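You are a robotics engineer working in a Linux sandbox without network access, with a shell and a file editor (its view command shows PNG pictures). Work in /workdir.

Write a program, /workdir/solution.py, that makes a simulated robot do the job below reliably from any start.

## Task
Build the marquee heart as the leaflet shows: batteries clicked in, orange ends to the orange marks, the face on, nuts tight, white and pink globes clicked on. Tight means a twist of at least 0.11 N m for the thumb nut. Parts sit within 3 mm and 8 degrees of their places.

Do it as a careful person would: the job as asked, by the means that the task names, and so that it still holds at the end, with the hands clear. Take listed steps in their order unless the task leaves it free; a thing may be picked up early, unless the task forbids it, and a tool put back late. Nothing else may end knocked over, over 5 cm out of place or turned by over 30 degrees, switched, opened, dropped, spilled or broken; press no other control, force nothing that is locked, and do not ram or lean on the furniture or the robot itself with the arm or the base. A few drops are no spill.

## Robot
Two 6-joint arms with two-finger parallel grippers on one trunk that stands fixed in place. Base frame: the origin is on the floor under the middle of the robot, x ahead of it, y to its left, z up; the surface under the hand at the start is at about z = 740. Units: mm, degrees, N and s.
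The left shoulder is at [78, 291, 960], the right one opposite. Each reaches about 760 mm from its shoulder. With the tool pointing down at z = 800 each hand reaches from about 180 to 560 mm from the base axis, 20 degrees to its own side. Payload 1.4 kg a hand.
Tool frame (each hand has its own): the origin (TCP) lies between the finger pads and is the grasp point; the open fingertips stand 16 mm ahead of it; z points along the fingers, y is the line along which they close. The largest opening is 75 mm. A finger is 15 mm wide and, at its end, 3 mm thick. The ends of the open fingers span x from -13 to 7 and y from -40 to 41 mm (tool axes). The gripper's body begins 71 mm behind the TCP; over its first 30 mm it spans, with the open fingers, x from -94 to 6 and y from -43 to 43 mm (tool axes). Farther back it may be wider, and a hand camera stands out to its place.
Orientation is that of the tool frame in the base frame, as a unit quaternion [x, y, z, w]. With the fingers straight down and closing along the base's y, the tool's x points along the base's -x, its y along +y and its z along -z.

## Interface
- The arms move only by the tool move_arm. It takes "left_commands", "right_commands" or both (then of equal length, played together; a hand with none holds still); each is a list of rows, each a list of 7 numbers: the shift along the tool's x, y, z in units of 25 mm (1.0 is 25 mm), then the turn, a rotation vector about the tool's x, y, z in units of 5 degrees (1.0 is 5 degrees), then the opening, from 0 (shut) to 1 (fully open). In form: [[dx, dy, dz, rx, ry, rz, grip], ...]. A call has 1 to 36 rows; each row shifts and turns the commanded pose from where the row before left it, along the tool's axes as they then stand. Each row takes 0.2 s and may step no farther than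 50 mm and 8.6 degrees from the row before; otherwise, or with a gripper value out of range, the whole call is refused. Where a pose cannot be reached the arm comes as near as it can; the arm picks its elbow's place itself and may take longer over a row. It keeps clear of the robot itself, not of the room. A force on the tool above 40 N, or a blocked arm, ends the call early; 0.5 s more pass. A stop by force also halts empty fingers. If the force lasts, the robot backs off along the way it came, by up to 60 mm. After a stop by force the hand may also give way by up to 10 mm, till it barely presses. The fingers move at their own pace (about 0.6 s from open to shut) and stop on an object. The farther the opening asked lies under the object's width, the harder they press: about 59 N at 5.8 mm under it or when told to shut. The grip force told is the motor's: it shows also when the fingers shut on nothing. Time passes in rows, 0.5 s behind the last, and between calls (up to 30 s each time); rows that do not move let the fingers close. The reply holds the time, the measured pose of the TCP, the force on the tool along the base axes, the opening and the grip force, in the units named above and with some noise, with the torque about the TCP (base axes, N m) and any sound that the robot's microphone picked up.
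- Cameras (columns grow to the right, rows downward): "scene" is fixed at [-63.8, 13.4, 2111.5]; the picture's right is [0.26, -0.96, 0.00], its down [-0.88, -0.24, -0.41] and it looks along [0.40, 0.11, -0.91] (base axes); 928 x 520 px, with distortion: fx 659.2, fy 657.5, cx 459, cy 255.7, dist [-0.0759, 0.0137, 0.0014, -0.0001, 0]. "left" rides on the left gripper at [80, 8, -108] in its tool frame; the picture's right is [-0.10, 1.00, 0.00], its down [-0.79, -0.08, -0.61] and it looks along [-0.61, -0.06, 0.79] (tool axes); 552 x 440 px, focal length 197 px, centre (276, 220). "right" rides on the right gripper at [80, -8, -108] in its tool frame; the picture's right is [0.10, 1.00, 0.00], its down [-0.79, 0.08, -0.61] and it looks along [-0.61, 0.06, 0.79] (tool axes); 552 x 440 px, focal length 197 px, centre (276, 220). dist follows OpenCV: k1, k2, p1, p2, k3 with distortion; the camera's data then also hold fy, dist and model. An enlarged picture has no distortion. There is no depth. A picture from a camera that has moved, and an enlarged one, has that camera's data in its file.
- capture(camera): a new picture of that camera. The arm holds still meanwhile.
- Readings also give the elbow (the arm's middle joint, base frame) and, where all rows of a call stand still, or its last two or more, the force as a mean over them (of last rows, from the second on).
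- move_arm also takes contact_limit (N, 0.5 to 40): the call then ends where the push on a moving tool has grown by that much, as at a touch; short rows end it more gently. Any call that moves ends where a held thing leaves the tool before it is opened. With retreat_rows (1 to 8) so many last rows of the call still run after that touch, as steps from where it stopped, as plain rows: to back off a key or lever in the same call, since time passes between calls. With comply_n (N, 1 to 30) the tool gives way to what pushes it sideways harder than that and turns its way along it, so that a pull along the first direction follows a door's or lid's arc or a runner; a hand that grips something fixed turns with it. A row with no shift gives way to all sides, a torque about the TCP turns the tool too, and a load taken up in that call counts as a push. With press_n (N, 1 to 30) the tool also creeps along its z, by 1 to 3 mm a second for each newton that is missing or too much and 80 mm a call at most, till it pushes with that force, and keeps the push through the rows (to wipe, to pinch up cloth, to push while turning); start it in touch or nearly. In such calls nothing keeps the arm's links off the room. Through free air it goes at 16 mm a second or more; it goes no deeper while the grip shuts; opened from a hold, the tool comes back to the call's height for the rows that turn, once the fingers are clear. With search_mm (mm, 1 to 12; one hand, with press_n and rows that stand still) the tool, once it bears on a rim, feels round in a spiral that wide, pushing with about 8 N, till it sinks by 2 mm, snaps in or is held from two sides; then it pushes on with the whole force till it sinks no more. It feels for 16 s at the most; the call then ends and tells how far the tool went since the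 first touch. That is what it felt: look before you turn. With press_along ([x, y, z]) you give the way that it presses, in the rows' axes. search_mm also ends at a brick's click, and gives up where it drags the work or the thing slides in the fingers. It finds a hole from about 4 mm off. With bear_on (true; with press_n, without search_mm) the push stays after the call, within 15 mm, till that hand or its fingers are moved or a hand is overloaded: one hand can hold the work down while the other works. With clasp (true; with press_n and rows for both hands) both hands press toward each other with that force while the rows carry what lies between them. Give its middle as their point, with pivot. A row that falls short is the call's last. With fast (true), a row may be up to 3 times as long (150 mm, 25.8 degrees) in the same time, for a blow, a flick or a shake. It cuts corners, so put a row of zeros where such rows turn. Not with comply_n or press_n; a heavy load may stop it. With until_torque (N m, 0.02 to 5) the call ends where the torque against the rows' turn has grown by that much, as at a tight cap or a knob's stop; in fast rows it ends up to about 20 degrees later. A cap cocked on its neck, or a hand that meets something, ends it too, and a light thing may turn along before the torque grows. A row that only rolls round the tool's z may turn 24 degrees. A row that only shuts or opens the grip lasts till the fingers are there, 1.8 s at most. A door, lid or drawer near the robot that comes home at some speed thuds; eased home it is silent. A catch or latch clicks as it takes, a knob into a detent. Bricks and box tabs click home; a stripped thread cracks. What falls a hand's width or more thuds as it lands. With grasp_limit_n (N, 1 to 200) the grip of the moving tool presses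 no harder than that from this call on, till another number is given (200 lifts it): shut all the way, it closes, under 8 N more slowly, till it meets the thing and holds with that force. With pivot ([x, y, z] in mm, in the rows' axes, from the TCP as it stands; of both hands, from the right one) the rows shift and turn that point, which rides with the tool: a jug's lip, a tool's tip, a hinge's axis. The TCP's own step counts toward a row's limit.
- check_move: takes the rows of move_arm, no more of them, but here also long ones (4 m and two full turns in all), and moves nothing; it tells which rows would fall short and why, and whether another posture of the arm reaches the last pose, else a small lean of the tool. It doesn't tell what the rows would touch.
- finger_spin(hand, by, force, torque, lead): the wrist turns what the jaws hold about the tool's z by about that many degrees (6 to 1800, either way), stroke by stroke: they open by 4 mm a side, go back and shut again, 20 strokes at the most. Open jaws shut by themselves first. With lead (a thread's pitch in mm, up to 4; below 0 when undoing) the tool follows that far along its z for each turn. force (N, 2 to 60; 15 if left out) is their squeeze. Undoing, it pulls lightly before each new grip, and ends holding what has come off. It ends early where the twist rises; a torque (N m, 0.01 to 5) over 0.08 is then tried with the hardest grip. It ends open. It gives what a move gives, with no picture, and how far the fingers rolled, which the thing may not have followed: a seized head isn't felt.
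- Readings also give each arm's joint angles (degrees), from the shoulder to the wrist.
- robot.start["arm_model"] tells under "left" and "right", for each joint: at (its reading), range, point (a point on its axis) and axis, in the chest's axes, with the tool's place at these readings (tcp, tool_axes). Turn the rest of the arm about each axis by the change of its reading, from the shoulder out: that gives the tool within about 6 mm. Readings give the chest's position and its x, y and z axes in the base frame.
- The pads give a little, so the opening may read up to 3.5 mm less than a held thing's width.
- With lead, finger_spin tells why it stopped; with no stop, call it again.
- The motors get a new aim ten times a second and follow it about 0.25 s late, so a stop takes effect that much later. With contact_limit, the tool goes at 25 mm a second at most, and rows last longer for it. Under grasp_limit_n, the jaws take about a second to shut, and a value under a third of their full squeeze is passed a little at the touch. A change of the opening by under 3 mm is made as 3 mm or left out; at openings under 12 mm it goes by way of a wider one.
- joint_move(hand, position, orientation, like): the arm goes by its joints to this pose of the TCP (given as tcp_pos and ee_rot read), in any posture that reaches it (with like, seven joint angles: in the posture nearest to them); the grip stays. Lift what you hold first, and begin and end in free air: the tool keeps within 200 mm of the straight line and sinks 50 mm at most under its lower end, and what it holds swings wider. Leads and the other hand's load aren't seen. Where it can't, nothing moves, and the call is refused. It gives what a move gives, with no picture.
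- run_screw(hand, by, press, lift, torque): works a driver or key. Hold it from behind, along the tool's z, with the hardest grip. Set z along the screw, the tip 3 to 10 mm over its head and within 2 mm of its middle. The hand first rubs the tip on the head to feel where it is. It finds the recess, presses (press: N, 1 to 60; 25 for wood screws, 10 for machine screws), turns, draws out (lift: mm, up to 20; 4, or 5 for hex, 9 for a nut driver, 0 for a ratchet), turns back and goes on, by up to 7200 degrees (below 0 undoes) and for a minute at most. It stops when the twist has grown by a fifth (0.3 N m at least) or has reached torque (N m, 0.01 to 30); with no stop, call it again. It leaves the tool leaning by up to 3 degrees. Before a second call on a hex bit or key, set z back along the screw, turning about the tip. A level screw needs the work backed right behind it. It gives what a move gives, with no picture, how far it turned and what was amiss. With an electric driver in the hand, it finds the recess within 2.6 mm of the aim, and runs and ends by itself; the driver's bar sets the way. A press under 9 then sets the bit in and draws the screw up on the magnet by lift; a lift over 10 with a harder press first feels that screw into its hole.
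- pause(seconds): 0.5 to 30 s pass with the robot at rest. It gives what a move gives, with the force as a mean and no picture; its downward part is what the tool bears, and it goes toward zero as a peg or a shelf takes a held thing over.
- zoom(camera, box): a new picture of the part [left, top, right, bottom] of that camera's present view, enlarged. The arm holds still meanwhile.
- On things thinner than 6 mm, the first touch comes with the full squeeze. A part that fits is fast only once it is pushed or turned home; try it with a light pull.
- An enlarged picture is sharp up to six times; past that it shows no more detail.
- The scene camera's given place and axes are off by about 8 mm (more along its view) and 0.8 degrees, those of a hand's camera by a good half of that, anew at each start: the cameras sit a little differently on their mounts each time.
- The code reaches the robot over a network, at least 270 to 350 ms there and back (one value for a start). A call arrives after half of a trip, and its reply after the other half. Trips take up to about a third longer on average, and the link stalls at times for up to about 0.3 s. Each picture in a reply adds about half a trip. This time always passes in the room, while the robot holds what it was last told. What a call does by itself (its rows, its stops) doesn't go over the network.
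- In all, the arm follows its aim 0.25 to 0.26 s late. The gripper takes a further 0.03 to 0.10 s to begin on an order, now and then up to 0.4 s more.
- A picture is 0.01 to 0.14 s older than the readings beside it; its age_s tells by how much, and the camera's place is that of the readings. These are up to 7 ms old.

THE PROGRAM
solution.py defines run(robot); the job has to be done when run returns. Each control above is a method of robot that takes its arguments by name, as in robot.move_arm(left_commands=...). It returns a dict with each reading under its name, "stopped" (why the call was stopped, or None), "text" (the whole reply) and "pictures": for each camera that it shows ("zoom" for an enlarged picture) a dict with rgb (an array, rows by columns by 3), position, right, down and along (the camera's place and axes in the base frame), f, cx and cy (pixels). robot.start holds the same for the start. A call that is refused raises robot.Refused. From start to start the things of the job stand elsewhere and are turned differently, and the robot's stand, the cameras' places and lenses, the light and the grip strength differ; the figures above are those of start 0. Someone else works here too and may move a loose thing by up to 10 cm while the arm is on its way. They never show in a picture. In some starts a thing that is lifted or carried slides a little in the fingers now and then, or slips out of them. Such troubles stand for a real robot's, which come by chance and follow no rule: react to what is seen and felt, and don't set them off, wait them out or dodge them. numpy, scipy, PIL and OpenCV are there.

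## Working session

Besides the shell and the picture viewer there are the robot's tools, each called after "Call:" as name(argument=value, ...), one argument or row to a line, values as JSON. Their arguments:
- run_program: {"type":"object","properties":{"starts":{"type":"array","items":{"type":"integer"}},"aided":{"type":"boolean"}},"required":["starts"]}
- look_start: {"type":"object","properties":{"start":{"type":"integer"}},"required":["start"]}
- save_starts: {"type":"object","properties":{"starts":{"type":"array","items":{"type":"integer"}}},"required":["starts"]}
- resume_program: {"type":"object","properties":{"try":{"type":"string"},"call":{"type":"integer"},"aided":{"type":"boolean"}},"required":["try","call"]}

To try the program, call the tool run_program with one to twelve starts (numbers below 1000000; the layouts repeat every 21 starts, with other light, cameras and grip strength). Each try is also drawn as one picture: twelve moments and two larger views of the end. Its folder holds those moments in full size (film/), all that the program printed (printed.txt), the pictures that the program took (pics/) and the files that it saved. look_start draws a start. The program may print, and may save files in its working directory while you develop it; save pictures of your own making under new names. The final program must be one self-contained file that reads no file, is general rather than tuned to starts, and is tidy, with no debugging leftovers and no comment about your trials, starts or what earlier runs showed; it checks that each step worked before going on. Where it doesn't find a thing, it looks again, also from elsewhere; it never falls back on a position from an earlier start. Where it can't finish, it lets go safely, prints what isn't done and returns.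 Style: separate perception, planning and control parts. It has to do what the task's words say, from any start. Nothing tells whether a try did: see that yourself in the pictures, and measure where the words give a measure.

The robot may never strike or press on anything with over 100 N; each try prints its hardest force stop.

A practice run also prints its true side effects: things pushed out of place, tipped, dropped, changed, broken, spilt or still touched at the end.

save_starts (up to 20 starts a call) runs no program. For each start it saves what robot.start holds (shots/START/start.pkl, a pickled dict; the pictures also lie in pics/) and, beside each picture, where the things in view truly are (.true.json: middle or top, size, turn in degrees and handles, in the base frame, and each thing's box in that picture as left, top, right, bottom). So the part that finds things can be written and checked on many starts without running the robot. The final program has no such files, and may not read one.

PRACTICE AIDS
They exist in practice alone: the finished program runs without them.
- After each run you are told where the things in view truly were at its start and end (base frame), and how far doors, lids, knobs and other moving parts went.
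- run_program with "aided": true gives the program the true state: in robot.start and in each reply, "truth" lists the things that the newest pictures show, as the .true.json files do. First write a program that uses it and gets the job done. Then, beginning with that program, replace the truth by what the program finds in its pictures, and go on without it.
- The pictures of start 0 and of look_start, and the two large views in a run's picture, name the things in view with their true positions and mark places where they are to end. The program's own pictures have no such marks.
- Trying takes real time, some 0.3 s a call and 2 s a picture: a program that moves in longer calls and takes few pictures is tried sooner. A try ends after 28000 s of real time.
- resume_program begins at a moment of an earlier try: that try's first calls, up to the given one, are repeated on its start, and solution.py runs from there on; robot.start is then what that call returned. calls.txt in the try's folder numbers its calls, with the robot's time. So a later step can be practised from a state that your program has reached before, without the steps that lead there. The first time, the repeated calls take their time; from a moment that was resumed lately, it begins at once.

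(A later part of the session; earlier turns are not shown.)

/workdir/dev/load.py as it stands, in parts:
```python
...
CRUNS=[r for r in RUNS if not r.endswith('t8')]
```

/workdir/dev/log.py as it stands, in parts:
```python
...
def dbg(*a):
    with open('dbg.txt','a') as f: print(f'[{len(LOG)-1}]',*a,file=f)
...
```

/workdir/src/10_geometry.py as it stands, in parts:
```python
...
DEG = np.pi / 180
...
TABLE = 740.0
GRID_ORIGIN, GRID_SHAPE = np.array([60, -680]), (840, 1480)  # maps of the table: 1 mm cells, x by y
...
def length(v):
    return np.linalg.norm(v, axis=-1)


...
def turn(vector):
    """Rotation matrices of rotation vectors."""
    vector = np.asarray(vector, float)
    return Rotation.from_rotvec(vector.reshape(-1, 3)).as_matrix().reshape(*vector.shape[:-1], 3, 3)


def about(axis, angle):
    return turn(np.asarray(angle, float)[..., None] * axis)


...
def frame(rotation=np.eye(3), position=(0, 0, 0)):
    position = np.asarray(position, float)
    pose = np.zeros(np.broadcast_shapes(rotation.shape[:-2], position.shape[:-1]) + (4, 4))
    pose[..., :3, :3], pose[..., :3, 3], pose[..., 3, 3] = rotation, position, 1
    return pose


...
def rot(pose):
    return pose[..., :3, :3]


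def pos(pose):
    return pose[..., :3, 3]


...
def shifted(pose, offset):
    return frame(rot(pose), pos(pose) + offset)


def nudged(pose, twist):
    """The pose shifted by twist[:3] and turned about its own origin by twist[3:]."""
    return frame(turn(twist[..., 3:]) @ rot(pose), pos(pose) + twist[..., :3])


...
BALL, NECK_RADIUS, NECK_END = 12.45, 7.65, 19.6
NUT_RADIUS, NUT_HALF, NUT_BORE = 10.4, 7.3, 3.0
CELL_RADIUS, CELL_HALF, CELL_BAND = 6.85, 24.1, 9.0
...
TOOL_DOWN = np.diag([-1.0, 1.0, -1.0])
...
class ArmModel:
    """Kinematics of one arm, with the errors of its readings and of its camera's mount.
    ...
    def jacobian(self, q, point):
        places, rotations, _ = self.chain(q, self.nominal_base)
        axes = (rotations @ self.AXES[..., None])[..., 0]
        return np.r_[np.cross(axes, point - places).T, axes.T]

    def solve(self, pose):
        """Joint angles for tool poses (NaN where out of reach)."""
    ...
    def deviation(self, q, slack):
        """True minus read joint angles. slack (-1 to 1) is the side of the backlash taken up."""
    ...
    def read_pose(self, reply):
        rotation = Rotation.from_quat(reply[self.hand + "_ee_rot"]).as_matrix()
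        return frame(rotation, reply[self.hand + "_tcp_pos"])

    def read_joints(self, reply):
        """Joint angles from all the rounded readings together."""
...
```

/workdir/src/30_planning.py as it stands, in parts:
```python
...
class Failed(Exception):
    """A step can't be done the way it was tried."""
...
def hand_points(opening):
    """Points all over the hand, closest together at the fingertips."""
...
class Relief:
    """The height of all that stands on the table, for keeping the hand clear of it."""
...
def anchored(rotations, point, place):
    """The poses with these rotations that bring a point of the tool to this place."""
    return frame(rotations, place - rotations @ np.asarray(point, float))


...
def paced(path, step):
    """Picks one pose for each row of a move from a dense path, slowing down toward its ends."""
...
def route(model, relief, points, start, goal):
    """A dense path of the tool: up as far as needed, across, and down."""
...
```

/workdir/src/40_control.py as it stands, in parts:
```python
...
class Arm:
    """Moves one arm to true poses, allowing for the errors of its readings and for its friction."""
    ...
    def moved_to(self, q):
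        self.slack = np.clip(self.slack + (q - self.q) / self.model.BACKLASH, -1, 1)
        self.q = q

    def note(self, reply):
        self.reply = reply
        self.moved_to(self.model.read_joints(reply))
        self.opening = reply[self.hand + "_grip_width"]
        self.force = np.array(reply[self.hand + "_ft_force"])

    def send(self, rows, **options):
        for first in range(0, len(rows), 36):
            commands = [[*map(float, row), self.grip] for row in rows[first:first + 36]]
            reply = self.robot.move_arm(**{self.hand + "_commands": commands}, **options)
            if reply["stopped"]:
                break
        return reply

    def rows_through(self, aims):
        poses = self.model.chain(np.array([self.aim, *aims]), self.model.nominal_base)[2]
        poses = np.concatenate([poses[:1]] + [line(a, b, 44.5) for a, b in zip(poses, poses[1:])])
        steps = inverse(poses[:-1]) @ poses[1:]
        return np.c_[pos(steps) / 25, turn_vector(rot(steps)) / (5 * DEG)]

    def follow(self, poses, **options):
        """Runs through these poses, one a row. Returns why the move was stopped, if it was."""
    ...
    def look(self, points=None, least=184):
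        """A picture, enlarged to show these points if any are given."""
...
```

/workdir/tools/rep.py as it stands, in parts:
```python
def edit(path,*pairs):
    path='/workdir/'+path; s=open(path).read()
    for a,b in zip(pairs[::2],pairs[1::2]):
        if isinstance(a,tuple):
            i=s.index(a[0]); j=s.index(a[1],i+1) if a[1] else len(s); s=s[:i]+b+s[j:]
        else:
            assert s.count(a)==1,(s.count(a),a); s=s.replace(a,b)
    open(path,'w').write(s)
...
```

```bash
cd /workdir && cat src/00* ; cat src/30_planning.py src/40_control.py; cat dev/log.py dev/e6.py dev/load.py; cat tools/build.sh tools/rep.py
```

```text
# ======================================================================================
# Planning
# ======================================================================================


class Failed(Exception):
    """A step can't be done the way it was tried."""


@cache
def hand_points(opening):
    """Points all over the hand, closest together at the fingertips."""
    solids = hand_solids(opening) + [
        np.array(list(product((-98, -70), (-47, 47), (-68, -119))), float),
        np.array(list(product((66, 102), (-26, 26), (-98, -136))), float),
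        np.array(list(product((-84, -4), (-40, 40), (-150, -200))), float)]
    points = []
    for solid in solids:
        spacing = 2.5 if solid[:, 2].max() > 0 else 7 if solid[:, 2].max() > -20 else 16
        shares = np.linspace(0, 1, 16)[:, None, None, None]
        cloud = (solid + shares * (solid[:, None] - solid)).reshape(-1, 3)
        points += [solid, cloud[np.unique(np.round(cloud / spacing), axis=0, return_index=True)[1]]]
    return np.concatenate(points)


class Relief:
    """The height of all that stands on the table, for keeping the hand clear of it."""

    MARGINS = (1, 2, 3, 5, 8, 12, 18)

    def __init__(self, ground, solids):
        heights = np.zeros(GRID_SHAPE, np.uint8)
        for solid in sorted(solids, key=lambda corners: corners[:, 2].max()):
            cells = np.round(8 * (solid[:, :2] - GRID_ORIGIN)[:, ::-1]).astype(np.int32)
            cv2.fillConvexPoly(heights, cv2.convexHull(cells), round(solid[:, 2].max() - TABLE), shift=3)
        heights = np.maximum(heights, ground)
        self.layers = []
        for step in np.diff((0,) + self.MARGINS):
            disc = cv2.getStructuringElement(cv2.MORPH_ELLIPSE, (2 * step + 1,) * 2)
            heights = cv2.add(cv2.dilate(heights, disc), int(step))
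            self.layers.append(heights.ravel())

    def clearance(self, poses, points):
        """For each pose, the widest of the margins that its points keep (0 if none)."""
        result = []
        for some in np.array_split(poses, len(poses) // 200 + 1):
            placed = carry(some, points)
            cells = np.round(placed[..., :2] - GRID_ORIGIN).astype(int)
            cells = np.ravel_multi_index((cells[..., 0], cells[..., 1]), GRID_SHAPE, mode="clip")
            above = np.minimum(placed[..., 2] - TABLE, WALL - 1)
            result.append(sum((above >= layer[cells]).all(-1) for layer in self.layers))
        return np.take((0,) + self.MARGINS, np.concatenate(result))


def tool_turns(tilts, directions=12, headings=24):
    """Orientations of the tool: all headings, leant over by these degrees in all directions."""
    leans = np.concatenate([at_height(circle(directions if tilt else 1), 0) * tilt * DEG for tilt in tilts])
    spins = about(Z, np.arange(headings) * 2 * np.pi / headings) @ TOOL_DOWN
    return (turn(leans)[:, None] @ spins).reshape(-1, 3, 3)


def anchored(rotations, point, place):
    """The poses with these rotations that bring a point of the tool to this place."""
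    return frame(rotations, place - rotations @ np.asarray(point, float))


def line(start, goal, step):
    """Poses from start to goal (without start), a step of so many mm apart."""
    twist = twist_between(start, goal)
    count = int(max(length(twist[:3]), 300 * length(twist[3:])) / step) + 1
    return nudged(start, np.arange(1, count + 1)[:, None] / count * twist)


def paced(path, step):
    """Picks one pose for each row of a move from a dense path, slowing down toward its ends."""
    twists = twist_between(path[:-1], path[1:])
    gone = np.cumsum(np.maximum(length(twists[:, :3]), 300 * length(twists[:, 3:])))
    steps = np.minimum(step, 7 + 0.9 * np.minimum(gone, gone[-1] - gone))
    rows = np.cumsum(np.diff(gone, prepend=0) / steps)
    marks = np.linspace(0, rows[-1], int(rows[-1]) + 2)[1:-1]
    return path[np.r_[np.searchsorted(rows, marks) + 1, -1]]


def route(model, relief, points, start, goal):
    """A dense path of the tool: up as far as needed, across, and down."""
    ends = model.solve(np.array([start, goal]))
    if np.isnan(ends).any():
        raise Failed("the place is out of reach")
    shares = np.linspace(0, 1, 3 + int(np.abs(ends[1] - ends[0]).sum() / (2 * DEG)))[:, None]
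    swung = model.forward(ends[0] + shares * (ends[1] - ends[0]))
    straight = frame(rot(swung), pos(start) + shares * (pos(goal) - pos(start)))
    for across, height in product((straight, swung), range(20, 240, 8)):
        across = frame(rot(across), np.maximum(pos(across), (-np.inf, -np.inf, TABLE + height)))
        path = np.concatenate([[start], line(start, across[0], 3), across, line(across[-1], goal, 3)])
        leeway = model.leeway(path)
        if leeway.min() >= min(leeway[0] - 1, 0) and relief.clearance(across, points).min() >= 12:
            return path
    raise Failed("there is no free way")


def zoom_box(model, lens, tool, points, least=184):
    """The part of the hand camera's picture that holds these points."""
    seen = carry(inverse(tool @ model.mount), points)
    pixels = seen[:, :2] / np.maximum(seen[:, 2:], 1) * lens["f"] + (lens["cx"], lens["cy"])
    low, high = np.clip([pixels.min(0), pixels.max(0)], 0, PICTURE)
    size = PICTURE * np.clip(((high - low) / PICTURE).max(), least / PICTURE[0], 1)
    corner = np.clip((low + high - size) / 2, 0, PICTURE - size)
    return [round(v) for v in np.r_[corner, corner + size]]
# ======================================================================================
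# Control
# ======================================================================================


class Arm:
    """Moves one arm to true poses, allowing for the errors of its readings and for its friction."""

    def __init__(self, robot, hand):
        self.robot, self.hand = robot, hand
        self.model = ArmModel(hand, robot.start)
        self.lens = robot.start["pictures"][hand]
        self.friction = np.array([0.22, 0.7, 0.5, 0.3, 0.33, 0.28]) * DEG
        self.slack = np.zeros(6)
        self.q = self.aim = self.model.read_joints(robot.start)  # read and commanded joint angles
        self.doubt = np.ones(6)  # how far the next reading may revise the commanded angles
        self.grip = 1.0
        self.note(robot.start)

    @property
    def pose(self):
        return self.model.true_pose(self.q, self.slack)

    def moved_to(self, q):
        self.slack = np.clip(self.slack + (q - self.q) / self.model.BACKLASH, -1, 1)
        self.q = q

    def note(self, reply):
        self.reply = reply
        self.moved_to(self.model.read_joints(reply))
        self.opening = reply[self.hand + "_grip_width"]
        self.force = np.array(reply[self.hand + "_ft_force"])

    def send(self, rows, **options):
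        for first in range(0, len(rows), 36):
            commands = [[*map(float, row), self.grip] for row in rows[first:first + 36]]
            reply = self.robot.move_arm(**{self.hand + "_commands": commands}, **options)
            if reply["stopped"]:
                break
        return reply

    def rows_through(self, aims):
        poses = self.model.chain(np.array([self.aim, *aims]), self.model.nominal_base)[2]
        poses = np.concatenate([poses[:1]] + [line(a, b, 44.5) for a, b in zip(poses, poses[1:])])
        steps = inverse(poses[:-1]) @ poses[1:]
        return np.c_[pos(steps) / 25, turn_vector(rot(steps)) / (5 * DEG)]

    def follow(self, poses, **options):
        """Runs through these poses, one a row. Returns why the move was stopped, if it was."""
        goals = self.model.solve(np.asarray(poses))
        if np.isnan(goals).any():
            raise Failed("the place is out of reach")
        goals -= self.model.deviation(goals - self.model.errors[:6], 0)
        q, slack, aims, track = self.q, self.slack, [], []
        for goal in goals:
            miss = goal + self.model.BACKLASH * slack - q
            way = np.sign(miss) * (np.abs(miss) > 0.03 * DEG)
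            slack = np.where(way, way, slack)
            q = np.where(way, goal + self.model.BACKLASH * slack, q)
            aims.append(q + way * self.friction)
            track.append(q)
        reply = self.send(self.rows_through(aims), **options)
        self.aim = aims[-1]
        reached = self.model.read_joints(reply)
        if reply["stopped"]:
            self.aim, self.doubt = reached, np.ones(6)
        else:
            self.learn(np.array(track) + np.linspace(0, reached - q, len(track) + 1)[1:], way)
        self.note(reply)
        return reply["stopped"]

    def learn(self, track, way):
        """Joints that slid up to the end of a move show their friction and where the command stands."""
        slid = np.zeros(6)
        for q in track:
            slid = 0.7 * slid + q - self.q
            self.moved_to(q)
        sliding = slid * way > 0.3 * DEG
        surplus = sliding * (self.aim - self.q - way * self.friction)
        self.friction += 0.06 * (self.doubt < 0.4) * np.clip(way * surplus, -0.3 * DEG, 0.3 * DEG)
        self.aim = self.aim - self.doubt * surplus
        self.aim = np.clip(self.aim, self.q - self.friction - 0.6 * DEG, self.q + self.friction + 0.6 * DEG)
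        self.doubt = np.where(sliding, np.maximum(self.doubt / (1 + self.doubt), 0.25), self.doubt)

    def look(self, points=None, least=184):
        """A picture, enlarged to show these points if any are given."""
        if points is None:
            picture = self.robot.capture(camera=self.hand)["pictures"][self.hand]
        else:
            box = zoom_box(self.model, self.lens, self.pose, points, least)
            picture = self.robot.zoom(camera=self.hand, box=box)["pictures"]["zoom"]
        tool = camera_pose(picture) @ inverse(self.model.nominal_mount)
        self.q = self.model.solve(self.model.base @ inverse(self.model.nominal_base) @ tool)
        return View(picture, grey_of(self.lens["rgb"]), self.model, self.q, self.slack, self.opening)
import pickle, time, traceback
np.set_printoptions(precision=2,suppress=True,linewidth=200)
LOG=[]; TAG=[None]
def dbg(*a):
    with open('dbg.txt','a') as f: print(f'[{len(LOG)-1}]',*a,file=f)
class Log:
    def __init__(s,robot): s.r=robot; s.start=robot.start; s.Refused=robot.Refused; s.add('start',{},robot.start)
    def add(s,n,k,r):
        d=dict(r); d['pictures']={c:{a:b for a,b in p.items() if a!='rgb'} for c,p in (r.get('pictures') or {}).items()}
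        LOG.append(dict(name=n,args=k,reply=d,tag=TAG[0],real=time.time()))
        if r.get('stopped'): dbg('STOPPED',r['stopped'])
        for key in r:
            if 'sound' in key or 'heard' in key: dbg('SOUND',r[key])
        if len(LOG)%50==0: s.save()
    def __getattr__(s,n):
        def f(**k):
            r=getattr(s.r,n)(**k); s.add(n,k,r); return r
        return f
    def save(s): pickle.dump(LOG,open('log.pkl','wb'))
_look=Arm.look
def _look2(s,*a,**k):
    v=_look(s,*a,**k); v.n=len(LOG)-1
    LOG[-1]['view']=dict(hand=s.hand,q=v.q,slack=v.slack,opening=v.opening,errors=s.model.errors.copy()); return v
Arm.look=_look2
_follow=Arm.follow
def _follow2(s,poses,*a,**k):
    r=_follow(s,poses,*a,**k); e=twist_between(np.asarray(poses)[-1],s.pose)
    LOG[-1]['move']=dict(hand=s.hand,miss=e,friction=s.friction.copy(),aim=s.aim,q=s.q,pose=s.pose,goal=np.asarray(poses)[-1]); return r
Arm.follow=_follow2
_run=globals().get('run')
def run(robot):
    robot=Log(robot)
    try: globals().get('main',_run)(robot)
    except Exception as e: dbg(traceback.format_exc()); print("CRASH",repr(e))
    finally: robot.save()
def main(robot):
    L,R=Arm(robot,'left'),Arm(robot,'right'); T=robot.start['truth']
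    things=[t for t in T if 'globe' in t['name'] or 'batt' in t['name']]
    far=max(max(t['centre'][0] for t in things),560)
    gx,gy=np.indices(GRID_SHAPE)+GRID_ORIGIN[:,None,None]
    ground=np.clip((gx-far-20)/0.3,0,255); ground[(gy<-590)|((gx<110)&(abs(gy)<250))]=255
    relief=Relief(np.maximum(ground,40).astype(np.uint8),[]); pts=hand_points(75)
    def go(A,P): A.follow(np.concatenate([paced(route(A.model,relief,pts,A.pose,P),40),[P]]))
    def park(A): go(A,A.model.forward(np.array([15*A.model.sign,-20,112,78,0,0])*DEG))
    box=np.array([t for t in T if 'back' in t['name']][0]['centre']); face=np.array([t for t in T if 'face' in t['name']][0]['centre'])
    park(R); rng=np.random.default_rng(0)
    for A,ys in ((L,(420,190)),(R,(-60,-320))):
        m=A.model
        for i,y in enumerate(ys):
            for x in (290,450,630)[::1-2*i]:
                Rs=tool_turns((0,8,16,24,32,40)); d=m.mount[:3,:3]@unit([0,-100,197.]); P=anchored(Rs,pos(m.mount)+d*(330+(x>500)*60),np.array([x,y,TABLE]))
                P=P[m.leeway(P)>5]; go(A,P[np.argmin((rot(P)@d)[:,2]-0.3*P[:,1,1])])
                TAG[0]='wide'; A.look(); TAG[0]='survey'; A.look(carry(A.pose@m.mount,np.array([[0,-110,197.]])),276)
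                for t in LOG[-1]['reply'].get('truth') or []:
                    if 'nut' in t['name'] and all(length(np.subtract(t['centre'],u['centre']))>3 for u in things): things.append(t)
        for name,c,count in (('box',box,8),('face',face,3 if A is L else 0)):
            Rs=tool_turns((0,12,24,36,48)); d=unit([-0.36,0,0.93])
            P=np.concatenate([anchored(Rs,pos(m.mount)+d*h,c) for h in (215,290,370)]); cost=np.repeat([0,.5,1.],len(Rs))
            ok=(m.leeway(P)>6)&((rot(P)@d)[:,2]<-np.cos(48*DEG)); P,cost=P[ok],cost[ok]
            ok=relief.clearance(P,pts)>=18; P,cost=P[ok],cost[ok]; Q=m.solve(P)*[2,2,2,1.5,1.5,0.7]
            chosen=[int(np.argmin((rot(P)@d)[:,2]+abs(cost-.5)*.1))]
            while len(chosen)<count: chosen.append(int(np.argmax(length(Q[:,None]-Q[chosen]).min(1)-0.5*cost)))
            dbg(A.hand,name,len(P),cost[chosen])
            order=chosen[:min(1,count)]
            while len(order)<count: order.append(min((k for k in chosen if k not in order),key=lambda k:length(Q[k]-Q[order[-1]])))
            for k in order:
                go(A,P[k]); TAG[0]=name; A.look(c+at_height(circle(12)*135,0))
        mine=[t for t in things if (t['centre'][1]>0)==(A is L)]; rng.shuffle(mine); mine.sort(key=lambda t:'nut' not in t['name'])
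        for t in sorted(mine[:9],key=lambda t:t['centre'][1]):
            c=np.array(t['centre']); P=anchored(tool_turns((0,15,30,45)),(-28,0,75),c); P=P[m.leeway(P)>6]
            if len(P): P=P[relief.clearance(P,pts)>=12]
            if not len(P): continue
            k=np.argmin(length(m.solve(P)-A.q)+rng.random(len(P))*2)
            go(A,P[k]); TAG[0]=t; A.look(c[None])
        park(A)
import glob as _g
for _f in sorted(_g.glob('/workdir/src/*.py')): exec(compile(open(_f).read(),_f,'exec'))
import pickle, json, time, os, sys
from PIL import Image
np.set_printoptions(precision=2,suppress=True,linewidth=200)
def load_run(run,calibrated=False):
    d='/workdir/runs/'+run; log=pickle.load(open(d+'/log.pkl','rb')); st=log[0]['reply']
    models={h:ArmModel(h,st) for h in ('left','right')}; views=[]
    for n,e in enumerate(log):
        if 'view' in e:
            if calibrated is True or calibrated is False or n in calibrated: views.append(load_view(run,log,n,None if calibrated else models))
    return log,models,views
def load_view(run,log,n,models=None):
    e=log[n]; w=e['view']; (k,p),=e['reply']['pictures'].items(); p=dict(p)
    files=sorted((f for f in os.listdir(f'/workdir/runs/{run}/pics') if f.endswith('.png')),key=lambda f:int(f.split('_')[0]))
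    files=[f for f in files if int(f.split('_')[0])>0]; i=sum(len(x['reply']['pictures']) for x in log[1:n])
    p['rgb']=np.array(Image.open(f'/workdir/runs/{run}/pics/{files[i]}'))
    if models: m=models[w['hand']]
    else: m=ArmModel(w['hand'],log[0]['reply']); m.errors=w['errors']
    v=View(p,grey_of(np.array(Image.open(f'/workdir/runs/{run}/pics/000_{m.hand}.png'))),m,w['q'],w['slack'],w['opening']); v.n=n; v.tag=e['tag']; v.truth=e['reply'].get('truth'); v.run=run; return v
def sheet(images,out,cols=3,scale=1.0):
    h,w=images[0].shape[:2]; images=[np.ascontiguousarray(i if i.ndim==3 else np.dstack([i]*3)).astype(np.uint8) for i in images]
    images=[cv2.resize(i,(int(w*scale),int(h*scale)),interpolation=cv2.INTER_AREA) for i in images]
    images+=[images[0]*0]*(-len(images)%cols)
    Image.fromarray(np.vstack([np.hstack(images[i:i+cols]) for i in range(0,len(images),cols)])).save(out)
RUNS=['011_start%d'%s for s in (0,3,8,17,26,31,35)]
def draw(v,items,others=()):
    im=np.ascontiguousarray(v.rgb.copy())
    for kind,pose in items:
        p,n,w=SHAPES[kind].edges(v,pose,others)
        for u in v.project(p): cv2.circle(im,tuple(np.round(u*8).astype(int)),8,(0,255,0),-1,cv2.LINE_AA,3)
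    return im
def true_heart(log,name):
    t=[t for t in log[0]['reply']['truth'] if name in t['name']][0]
    return frame(about(Z,t['yaw']*DEG),at_height(t['centre'],TABLE))
def calib_run(r):
    log,M,V=load_run(r); S={'box':[],'face':[]}; raw=[]
    for v in V:
        if v.tag in('box','face'):
            s=find_heart(v,v.tag,pos(true_heart(log,v.tag)),120); raw.append(round(s.share,2))
            if s.share>0.5: S[v.tag].append(s)
    P=calibrate(list(M.values()),list(S.values()))
    for v in V: v.place()
    S={k:[fit([v],SHAPES[k],p,spread_of(3,3,1,1)) for v in V if v.tag==k] for k,p in zip(S,P)}
    P=calibrate(list(M.values()),list(S.values()))
    for v in V: v.place()
    return log,M,V,S,P,raw
def cal_run(r):
    log,M,V=load_run(r); E,P=pickle.load(open('/workdir/dev/CAL.pkl','rb'))[r]
    for h in M: M[h].errors=E[h]
    for v in V: v.place()
    return log,M,V,P
CRUNS=[r for r in RUNS if not r.endswith('t8')]
#!/bin/bash
# build.sh [dev files...]  -> solution.py (src only when no argument is given)
cd /workdir
python - "$@" <<'P'
import sys,glob
parts=[open(f).read().strip('\n') for f in sorted(glob.glob('src/*.py'))+sys.argv[1:]]
open('solution.py','w').write('\n\n\n'.join(parts)+'\n')
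compile(open('solution.py').read(),'solution.py','exec')
P
def edit(path,*pairs):
    path='/workdir/'+path; s=open(path).read()
    for a,b in zip(pairs[::2],pairs[1::2]):
        if isinstance(a,tuple):
            i=s.index(a[0]); j=s.index(a[1],i+1) if a[1] else len(s); s=s[:i]+b+s[j:]
        else:
            assert s.count(a)==1,(s.count(a),a); s=s.replace(a,b)
    open(path,'w').write(s)
G,PE,PL,C,J=['src/'+n+'.py' for n in '10_geometry 20_perception 30_planning 40_control 50_job'.split()]cat: 'src/00*': No such file or directory
```

View /workdir/start0/pics/000_scene.png

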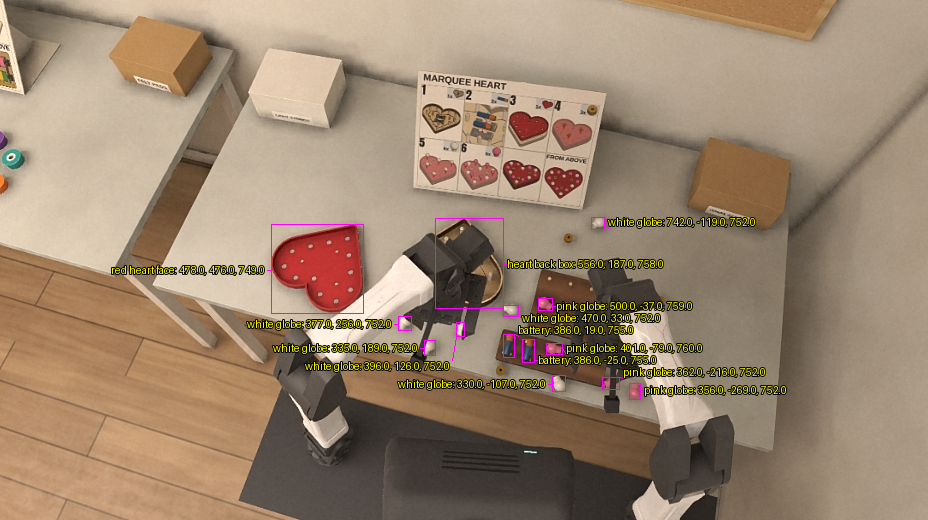

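```bash
cd /workdir && cat dev/t_close.py; ls shots/1 shots/1/pics; python - <<'P'
import json,glob
t=json.load(open(glob.glob('shots/1/pics/*scene*.true.json')[0]))
print(type(t)); 
for x in (t if isinstance(t,list) else t['things']): print(x)
P
ls runs/007_start12 | head -50
```

```text
exec(open('/workdir/dev/load.py').read())
ims=[];bad=[]
for r in CRUNS:
    log,M,V,P=cal_run(r); t0=time.time(); out=[]
    for v in V:
        if isinstance(v.tag,dict):
            kind=v.tag['name'].replace('thumb ',''); c=np.array(v.tag['centre'])+twist_between(true_heart(log,'box'),P[0])[:3]
            sp=spots(v,kind,c,20); T=[t for t in (identify([v],kind,s) for s in sp) if t]
            if T:
                t=max(T,key=lambda t:t.quality); d=t.centre-('globe' in kind)*3.6*t.axis-c
                out.append(f"{kind[0]} q{t.quality:.2f} z{d[2]:.1f} t{angle_between(t.axis,Z)/DEG:.0f}/{v.tag['tilt']}"); im=draw(v,[(kind,t.pose)])
            else: out.append(f'{kind[0]} MISS{len(sp)}'); im=v.rgb
            u=v.project(c); ims.append((t.quality if T else 0,cv2.getRectSubPix(im,(160,160),tuple(u))))
            for s in spots(v,'nut',at_height(c,748),120):
                t=identify([v],'nut',s)
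                if t and v.depth(s)<260: out.append(f"N q{t.quality:.2f} z{t.centre[2]:.1f} t{angle_between(t.axis,Z)/DEG:.0f}"); ims.append((.5,cv2.getRectSubPix(draw(v,[('nut',t.pose)]),(160,160),tuple(v.project(s)))))
    print(r,round(time.time()-t0,1),' | '.join(out))
ims.sort(key=lambda x:x[0]); sheet([i for _,i in ims[:24]],'/tmp/m1.png',8,1.0)
shots/1:
pics
start.pkl

shots/1/pics:
000_left.json
000_left.png
000_left.true.json
000_right.json
000_right.png
000_right.true.json
000_scene.json
000_scene.png
000_scene.true.json
<class 'dict'>
{'name': 'heart back box', 'centre': [377.0, 100.0, 758.0], 'size': [236.0, 214.0, 37.0], 'yaw': -5.0, 'tilt': 0, 'foot_top_z': [740.0, 777.0], 'box': [385, 259, 450, 360]}
{'name': 'red heart face', 'centre': [492.0, 399.0, 749.0], 'size': [236.0, 214.0, 18.0], 'yaw': 161.0, 'tilt': 0, 'foot_top_z': [740.0, 758.0], 'box': [248, 263, 349, 368]}
{'name': 'white globe', 'centre': [595.0, -119.0, 751.0], 'size': [24.0, 24.0, 32.0], 'yaw': 96.0, 'tilt': 77, 'foot_top_z': [731.0, 772.0], 'box': [477, 174, 488, 187]}
{'name': 'pink globe', 'centre': [455.0, -357.0, 752.0], 'size': [24.0, 24.0, 32.0], 'yaw': 79.0, 'tilt': 75, 'foot_top_z': [736.0, 767.0]}
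{'name': 'white globe', 'centre': [527.0, -346.0, 752.0], 'size': [24.0, 24.0, 32.0], 'yaw': -124.0, 'tilt': 75, 'foot_top_z': [731.0, 772.0], 'box': [574, 157, 586, 170]}
{'name': 'pink globe', 'centre': [648.0, -259.0, 752.0], 'size': [24.0, 24.0, 32.0], 'yaw': -157.0, 'tilt': 75, 'foot_top_z': [736.0, 767.0], 'box': [517, 133, 531, 146]}
{'name': 'white globe', 'centre': [676.0, -139.0, 752.0], 'size': [24.0, 24.0, 32.0], 'yaw': -144.0, 'tilt': 91, 'foot_top_z': [740.0, 765.0], 'box': [467, 144, 480, 156]}
{'name': 'pink globe', 'centre': [282.0, -201.0, 752.0], 'size': [24.0, 24.0, 32.0], 'yaw': -35.0, 'tilt': 91, 'foot_top_z': [740.0, 765.0], 'box': [574, 273, 585, 287]}
{'name': 'white globe', 'centre': [279.0, -285.0, 752.0], 'size': [24.0, 24.0, 32.0], 'yaw': -104.0, 'tilt': 91, 'foot_top_z': [740.0, 765.0], 'box': [604, 258, 619, 269]}
{'name': 'pink globe', 'centre': [567.0, 75.0, 752.0], 'size': [24.0, 24.0, 32.0], 'yaw': 68.0, 'tilt': 91, 'foot_top_z': [740.0, 765.0], 'box': [407, 221, 420, 232]}
{'name': 'white globe', 'centre': [356.0, -374.0, 752.0], 'size': [24.0, 24.0, 32.0], 'yaw': -160.0, 'tilt': 91, 'foot_top_z': [740.0, 765.0], 'box': [623, 215, 635, 225]}
{'name': 'pink globe', 'centre': [650.0, -200.0, 752.0], 'size': [24.0, 24.0, 32.0], 'yaw': -178.0, 'tilt': 91, 'foot_top_z': [740.0, 765.0], 'box': [496, 140, 508, 154]}
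{'name': 'white globe', 'centre': [413.0, -78.0, 752.0], 'size': [24.0, 24.0, 32.0], 'yaw': -12.0, 'tilt': 91, 'foot_top_z': [740.0, 765.0], 'box': [501, 247, 509, 262]}
{'name': 'pink globe', 'centre': [363.0, -268.0, 760.0], 'size': [24.0, 24.0, 32.0], 'yaw': 39.0, 'tilt': 91, 'foot_top_z': [748.0, 773.0], 'box': [581, 229, 596, 241]}
{'name': 'battery', 'centre': [336.0, -81.0, 755.0], 'size': [50.0, 14.0, 14.0], 'yaw': 0.0, 'tilt': 10, 'foot_top_z': [747.0, 763.0], 'box': [514, 272, 529, 293]}
{'name': 'battery', 'centre': [336.0, -125.0, 755.0], 'size': [50.0, 14.0, 14.0], 'yaw': 0.0, 'tilt': 10, 'foot_top_z': [747.0, 763.0], 'box': [531, 263, 546, 285]}
bat0.png
bat1.png
box0.png
box1.png
box2.png
box3.png
box4.png
box5.png
box6.png
box7.png
calls.txt
film
film.png
front0.32.png
front0.png
front1.png
front_all.png
glob0.png
glob1.png
log.pkl
nut0.png
nut1.png
peg0.png
peg1.png
pics
pink0.png
pink1.png
printed.txt
side0.32.png
side0.png
side1.png
side_all.png
solution.py
tips0.32.png
tips0.png
tips1.png
```

```bash
cd /workdir && cat tools/mont.py && python tools/mont.py /tmp/m1.png 3 0.8 runs/007_start12/{box0,box3,glob0,nut0,bat0,peg0}.png
```

```text
import sys
from PIL import Image
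# usage: mont.py out cols scale files...
out,cols,scale=sys.argv[1],int(sys.argv[2]),float(sys.argv[3])
ims=[Image.open(f).convert('RGB') for f in sys.argv[4:]]
ims=[i.resize((int(i.width*scale),int(i.height*scale)),Image.LANCZOS) for i in ims]
w=max(i.width for i in ims);h=max(i.height for i in ims)
rows=(len(ims)+cols-1)//cols
W=Image.new('RGB',(w*cols,h*rows))
for k,i in enumerate(ims): W.paste(i,((k%cols)*w,(k//cols)*h))
W.save(out)
```

View /tmp/m1.png

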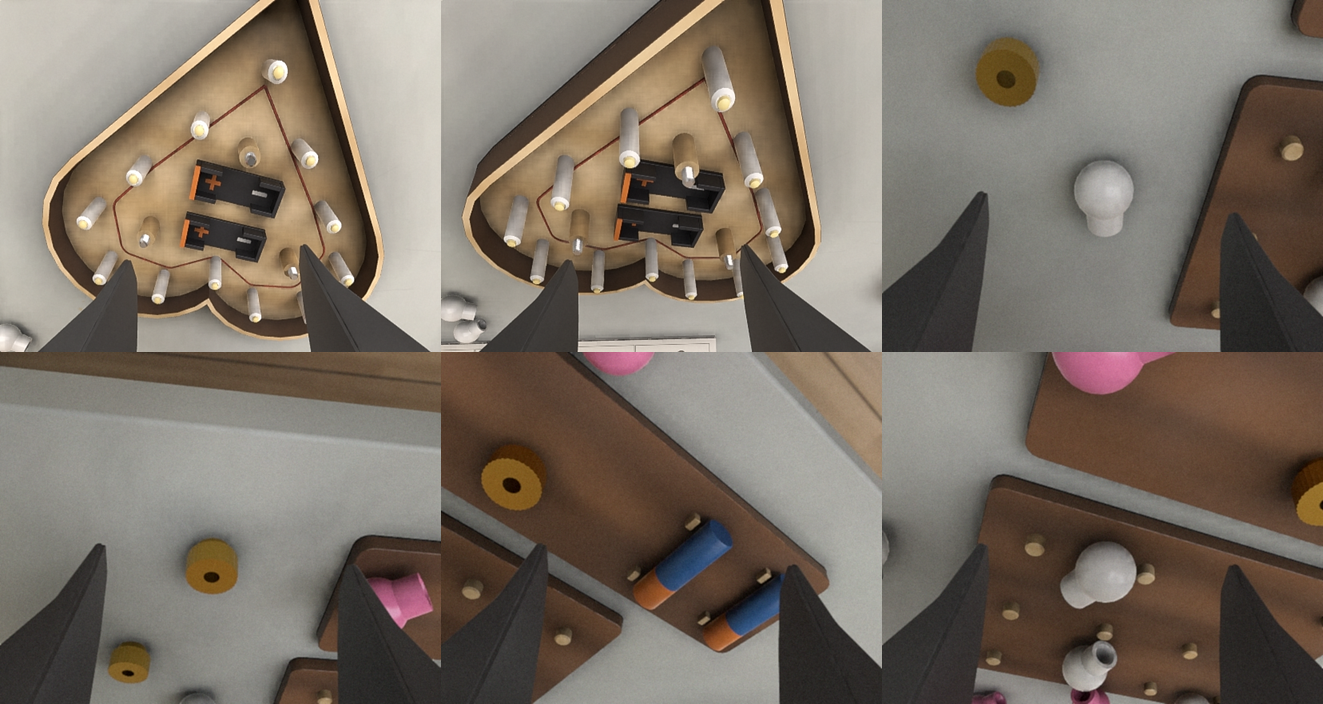

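```bash
cd /workdir && cat > /tmp/a.py <<'P'
exec(open('/workdir/dev/load.py').read())
for r in CRUNS[:4]:
    log=pickle.load(open(f'/workdir/runs/{r}/log.pkl','rb')); st=log[0]['reply']
    for h in ('left','right'):
        m=ArmModel(h,st); T=np.eye(4); D=[]
        for e in log:
            if e['name']=='move_arm' and h+'_commands' in e['args']:
                for row in e['args'][h+'_commands']: T=T@frame(turn(np.array(row[3:6])*5*DEG),np.array(row[:3])*25)
                q=m.read_joints(e['reply']); P=m.read_pose(e['reply']); Jm=m.jacobian(q,pos(P))
                tau=Jm[:3].T@np.array(e['reply'][h+'_ft_force'])/1000+Jm[3:].T@np.array(e['reply'][h+'_wrist_torque'])
                D.append((T.copy(),q,tau))
        Ts,Q,TAU=(np.array(c) for c in zip(*D)); P0=m.read_pose(st)
        def res(x): return ((m.solve(nudged(P0,x[:6]*[1,1,1,DEG,DEG,DEG])@Ts)-Q)/DEG+TAU*x[6:12]-x[12:18])
        s=least_squares(lambda x:np.r_[res(x).ravel(),x[12:]*0.5],np.zeros(18),loss='soft_l1',f_scale=.2)
        print(r,h,'deg/Nm',s.x[6:12],'off',s.x[12:],'res',np.median(abs(res(s.x)),0),'|tau|',np.median(abs(TAU),0))
print(log[5]['reply'].keys() if log[5]['name']=='move_arm' else log[1]['reply'].keys()); print(log[1]['reply']['text'])
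P
python /tmp/a.py
```

```text
011_start0 left deg/Nm [ 0.15 -0.31  0.27 -0.16  0.28  0.69] off [ 0.   -0.04  0.2  -0.04  0.06 -0.04] res [0.13 0.12 0.12 0.1  0.12 0.18] |tau| [0.16 0.32 0.67 0.35 0.05 0.05]
011_start0 right deg/Nm [ 0.2   0.19 -0.02  0.09  1.16  0.5 ] off [ 0.    0.43 -0.21  0.22  0.08 -0.09] res [0.07 0.19 0.17 0.14 0.13 0.08] |tau| [0.21 0.23 0.49 0.48 0.04 0.06]
011_start3 left deg/Nm [ 0.12 -0.44  0.19 -0.04 -0.24 -0.09] off [ 0.    0.12  0.02 -0.09  0.01 -0.09] res [0.12 0.22 0.16 0.12 0.1  0.15] |tau| [0.18 0.26 0.56 0.3  0.04 0.07]
011_start3 right deg/Nm [-0.02 -0.16  0.25 -0.06  0.51 -0.08] off [ 0.   -0.07  0.54 -0.31 -0.02  0.05] res [0.11 0.14 0.18 0.13 0.08 0.07] |tau| [0.16 0.33 0.6  0.45 0.03 0.03]
011_start17 left deg/Nm [ 0.05  0.07  0.14  0.   -0.29  1.27] off [-0.    0.03 -0.16  0.08 -0.18  0.05] res [0.08 0.19 0.16 0.15 0.09 0.1 ] |tau| [0.2  0.29 0.63 0.45 0.08 0.05]
011_start17 right deg/Nm [ 0.02 -0.17  0.22 -0.07  0.33  0.13] off [-0.    0.41  0.34 -0.53  0.06 -0.  ] res [0.12 0.14 0.26 0.22 0.16 0.15] |tau| [0.21 0.21 0.49 0.4  0.1  0.05]
011_start26 left deg/Nm [ 0.2  -0.06  0.27 -0.12 -0.22  0.5 ] off [-0.    0.03  0.23 -0.25 -0.1  -0.06] res [0.09 0.18 0.19 0.12 0.18 0.09] |tau| [0.19 0.27 0.49 0.37 0.1  0.08]
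011_start26 right deg/Nm [ 0.19 -0.1   0.15 -0.06  0.46  0.41] off [ 0.    0.05  0.06 -0.09 -0.03  0.09] res [0.11 0.24 0.12 0.13 0.16 0.13] |tau| [0.2  0.35 0.63 0.42 0.09 0.07]
dict_keys(['stopped', 'text', 'time', 'left_tcp_pos', 'left_ee_rot', 'left_ft_force', 'left_wrist_torque', 'left_grip_width', 'left_grasp_force', 'left_joint angles', 'left_elbow', 'right_tcp_pos', 'right_ee_rot', 'right_ft_force', 'right_wrist_torque', 'right_grip_width', 'right_grasp_force', 'right_joint angles', 'right_elbow', "left joints allow a turn about the tool's z of", 'chest position', 'chest axes', 'truth', 'pictures'])
time: 2.0
left_tcp_pos: [271.0, 37.9, 991.5]
left_ee_rot: [0.001, 1.0, 0.0, 0.004]
left_ft_force: [0.1, -0.6, 0.1]
left_wrist_torque: [0.02, 0.03, 0.03]
left_grip_width: 74.9
left_grasp_force: 0.0
left_joint angles: [45.9, 20.7, 0.0, 77.3, 81.6, 90.3, 45.8]
left_elbow: [139.0, 218.1, 1207.0]
right_tcp_pos: [229.4, -345.7, 1016.8]
right_ee_rot: [0.128, 0.988, -0.013, 0.089]
right_ft_force: [1.6, 0.2, 0.0]
right_wrist_torque: [0.03, 0.06, 0.0]
right_grip_width: 74.9
right_grasp_force: 0.1
right_joint angles: [-14.9, -20.2, 0.0, 111.7, 78.1, 90.2, -0.2]
right_elbow: [-9.1, -281.9, 1207.9]
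right joints allow a turn about the tool's z of: [130.0, -130.0]
chest position: [0.0, 0.1, 960.2]
chest axes: [[1.0, 0.0, 0.0], [0.0, 1.0, 0.0], [0.0, 0.0, 1.0]]
```

```bash
cd /workdir && cat > /tmp/ed.py <<'P'
exec(open('/workdir/tools/rep.py').read())
edit(G,"NUT_RADIUS, NUT_HALF, NUT_BORE = 10.4, 7.3, 3.0","NUT_RADIUS, NUT_HALF, NUT_BORE = 10.1, 7.0, 3.0")
edit(C,("    def follow(self, poses","    def look("),'''    def follow(self, poses, hold=1, **options):
        """Runs through these poses, one a row, and holds the last. Returns why it was stopped, if it was."""
        goals = self.model.solve(np.asarray(poses))
        if np.isnan(goals).any():
            raise Failed("the place is out of reach")
        goals -= self.model.deviation(goals - self.model.errors[:6], 0)
        q, slack, aims, track = self.q, self.slack, [], []
        for goal in goals:
            miss = goal + self.model.BACKLASH * slack - q
            way = np.sign(miss) * (np.abs(miss) > 0.03 * DEG)
            slack = np.where(way, way, slack)
            q = np.where(way, goal + self.model.BACKLASH * slack, q)
            aims.append(q + way * self.friction)
            track.append(q)
        reply = self.send(np.r_[self.rows_through(aims), np.zeros((hold, 6))], **options)
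        self.aim = aims[-1]
        reached = self.model.read_joints(reply)
        if reply["stopped"]:
            self.aim, self.doubt = reached, np.ones(6)
        else:
            self.learn(np.array(track) + np.linspace(0, reached - q, len(track) + 1)[1:], way)
        self.note(reply)
        return reply["stopped"]

    def learn(self, track, way):
        """Joints that slid up to the end of a move show their friction and where the command stands."""
        slid = np.zeros(6)
        for q in track:
            slid = 0.7 * slid + q - self.q
            self.moved_to(q)
        sliding = slid * way > 0.3 * DEG
        surplus = sliding * (self.aim - self.q - way * self.friction)
        self.friction += 0.06 * (self.doubt < 0.4) * np.clip(way * surplus, -0.3 * DEG, 0.3 * DEG)
        self.aim = self.aim - self.doubt * surplus
        self.doubt = np.where(sliding, np.maximum(self.doubt / (1 + self.doubt), 0.06), self.doubt)

''')
P
python /tmp/ed.py; cat > dev/e7.py <<'P'
def main(robot):
    A=Arm(robot,'left'); m=A.model; T=robot.start['truth']
    relief=Relief(np.full(GRID_SHAPE,40,np.uint8),[]); pts=hand_points(75)
    def go(P): A.follow(paced(route(m,relief,pts,A.pose,P),40))
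    def say(t,r=None):
        if r: A.note(r)
        Jm=m.jacobian(A.q,pos(A.pose)); tau=Jm[:3].T@A.force/1000+Jm[3:].T@np.array(A.reply['left_wrist_torque'])
        dbg(f'{t:10s} t{A.reply["time"]:.1f} p',pos(A.pose)-spot,'dq',(A.q-q0)/DEG,'F',A.force,'tau',tau,'w',A.opening)
    cands=[np.array([x,y,TABLE]) for x in (400,440) for y in range(200,620,20)]
    spot=max(cands,key=lambda c:min(length(c-t['centre'])-t['size'][0]/2 for t in T)); dbg(spot)
    for tilt in (0,20):
        P=anchored(about(Y,-tilt*DEG)@TOOL_DOWN,(0,0,16),spot); A.grip=0.3; q0=m.solve(P)
        go(shifted(P,60*Z)); A.follow([shifted(P,z*Z) for z in (45,35,30)]); say('above')
        d=rot(P).T@-Z
        for k in (20,10,5,5,5,5,5,5):
            r=A.send([np.r_[d*k/25,0,0,0],np.zeros(6),np.zeros(6)]); say('row %d'%k,r)
            if A.force[2]>22 or r['stopped']: break
        for k in (-10,-10,-10): say('row %d'%k,A.send([np.r_[d*k/25,0,0,0],np.zeros(6),np.zeros(6)]))
        for f in (8,25):
            say('press %d'%f,A.send(np.zeros((6,6)),press_n=f,press_along=d.tolist())); dbg({k:v for k,v in A.reply.items() if k not in robot.start and k!='text'})
            say('zero',A.send(np.zeros((2,6))))
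            for k in (-5,-5,-5): say('row %d'%k,A.send([np.r_[d*k/25,0,0,0],np.zeros(6)]))
        say('contact',A.send([np.r_[d*5/25,0,0,0]]*8,contact_limit=6))
        for k in (-5,-5,-5,-30): say('row %d'%k,A.send([np.r_[d*k/25,0,0,0],np.zeros(6)]))
        A.aim=A.q; A.doubt[:]=1
P
tools/build.sh dev/log.py dev/e7.py
```

```text
(no output)
```

Call:
run_program(
  starts=[1,4],
  aided=true,
)

```text
start 1: the program ran to its end; ended at 85 s after 56 calls; force stops 0; side effects: none; picture: runs/012_start1/film.png
truly, at the start (base frame, mm): heart back box middle [377.0, 100.0, 758.0], turned -5.0 degrees; red heart face middle [492.0, 399.0, 749.0], turned 161.0 degrees; white globe middle [595.0, -119.0, 751.0], turned 96.0 degrees; pink globe middle [455.0, -357.0, 752.0], turned 79.0 degrees; white globe middle [527.0, -346.0, 752.0], turned -124.0 degrees; pink globe middle [648.0, -259.0, 752.0], turned -157.0 degrees; white globe middle [676.0, -139.0, 752.0], turned -144.0 degrees; pink globe middle [282.0, -201.0, 752.0], turned -35.0 degrees; white globe middle [279.0, -285.0, 752.0], turned -104.0 degrees; pink globe middle [567.0, 75.0, 752.0], turned 68.0 degrees; white globe middle [356.0, -374.0, 752.0], turned -160.0 degrees; pink globe middle [650.0, -200.0, 752.0], turned -178.0 degrees; white globe middle [413.0, -78.0, 752.0], turned -12.0 degrees; pink globe middle [363.0, -268.0, 760.0], turned 39.0 degrees; battery middle [336.0, -81.0, 755.0], turned 0.0 degrees; battery middle [336.0, -125.0, 755.0], turned 0.0 degrees
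truly, at the end (base frame, mm): heart back box middle [377.0, 100.0, 758.0], turned -5.0 degrees; red heart face middle [492.0, 399.0, 749.0], turned 161.0 degrees; white globe middle [595.0, -119.0, 751.0], turned 96.0 degrees; pink globe middle [455.0, -357.0, 752.0], turned 79.0 degrees; white globe middle [527.0, -346.0, 752.0], turned -124.0 degrees; pink globe middle [648.0, -259.0, 752.0], turned -157.0 degrees; white globe middle [676.0, -139.0, 752.0], turned -144.0 degrees; pink globe middle [282.0, -201.0, 752.0], turned -35.0 degrees; white globe middle [279.0, -285.0, 752.0], turned -104.0 degrees; pink globe middle [567.0, 75.0, 752.0], turned 68.0 degrees; white globe middle [356.0, -374.0, 752.0], turned -160.0 degrees; pink globe middle [650.0, -200.0, 752.0], turned -178.0 degrees; white globe middle [413.0, -78.0, 752.0], turned -12.0 degrees; pink globe middle [363.0, -268.0, 760.0], turned 39.0 degrees; battery middle [336.0, -81.0, 755.0], turned 0.0 degrees; battery middle [336.0, -125.0, 755.0], turned 0.0 degrees

start 4: the program ran to its end; ended at 82 s after 54 calls; force stops 0; side effects: none; picture: runs/012_start4/film.png
truly, at the start (base frame, mm): heart back box middle [468.0, 185.0, 758.0], turned 96.0 degrees; red heart face middle [386.0, 503.0, 749.0], turned -51.0 degrees; white globe middle [265.0, -120.0, 760.0], turned -95.0 degrees; pink globe middle [370.0, 23.0, 752.0], turned 179.0 degrees; white globe middle [318.0, 183.0, 752.0], turned -73.0 degrees; pink globe middle [550.0, -155.0, 752.0], turned -20.0 degrees; white globe middle [254.0, -194.0, 760.0], turned 79.0 degrees; pink globe middle [514.0, -244.0, 752.0], turned 38.0 degrees; white globe middle [261.0, 137.0, 752.0], turned -118.0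 degrees; pink globe middle [333.0, -98.0, 759.0], turned -177.0 degrees; white globe middle [329.0, -184.0, 756.0], turned 43.0 degrees; pink globe middle [402.0, -129.0, 760.0], turned -154.0 degrees; white globe middle [575.0, -3.0, 752.0], turned -51.0 degrees; pink globe middle [256.0, -290.0, 752.0], turned -71.0 degrees; battery middle [286.0, 19.0, 755.0], turned 0.0 degrees; battery middle [286.0, -25.0, 755.0], turned 0.0 degrees
truly, at the end (base frame, mm): heart back box middle [468.0, 185.0, 758.0], turned 96.0 degrees; red heart face middle [386.0, 503.0, 749.0], turned -51.0 degrees; white globe middle [265.0, -120.0, 760.0], turned -95.0 degrees; pink globe middle [370.0, 23.0, 752.0], turned 179.0 degrees; white globe middle [318.0, 183.0, 752.0], turned -73.0 degrees; pink globe middle [550.0, -155.0, 752.0], turned -20.0 degrees; white globe middle [254.0, -194.0, 760.0], turned 79.0 degrees; pink globe middle [514.0, -244.0, 752.0], turned 38.0 degrees; white globe middle [261.0, 137.0, 752.0], turned -118.0 degrees; pink globe middle [333.0, -98.0, 759.0], turned -177.0 degrees; white globe middle [329.0, -184.0, 756.0], turned 43.0 degrees; pink globe middle [402.0, -129.0, 760.0], turned -154.0 degrees; white globe middle [575.0, -3.0, 752.0], turned -51.0 degrees; pink globe middle [256.0, -290.0, 752.0], turned -71.0 degrees; battery middle [286.0, 19.0, 755.0], turned 0.0 degrees; battery middle [286.0, -25.0, 755.0], turned 0.0 degrees
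```

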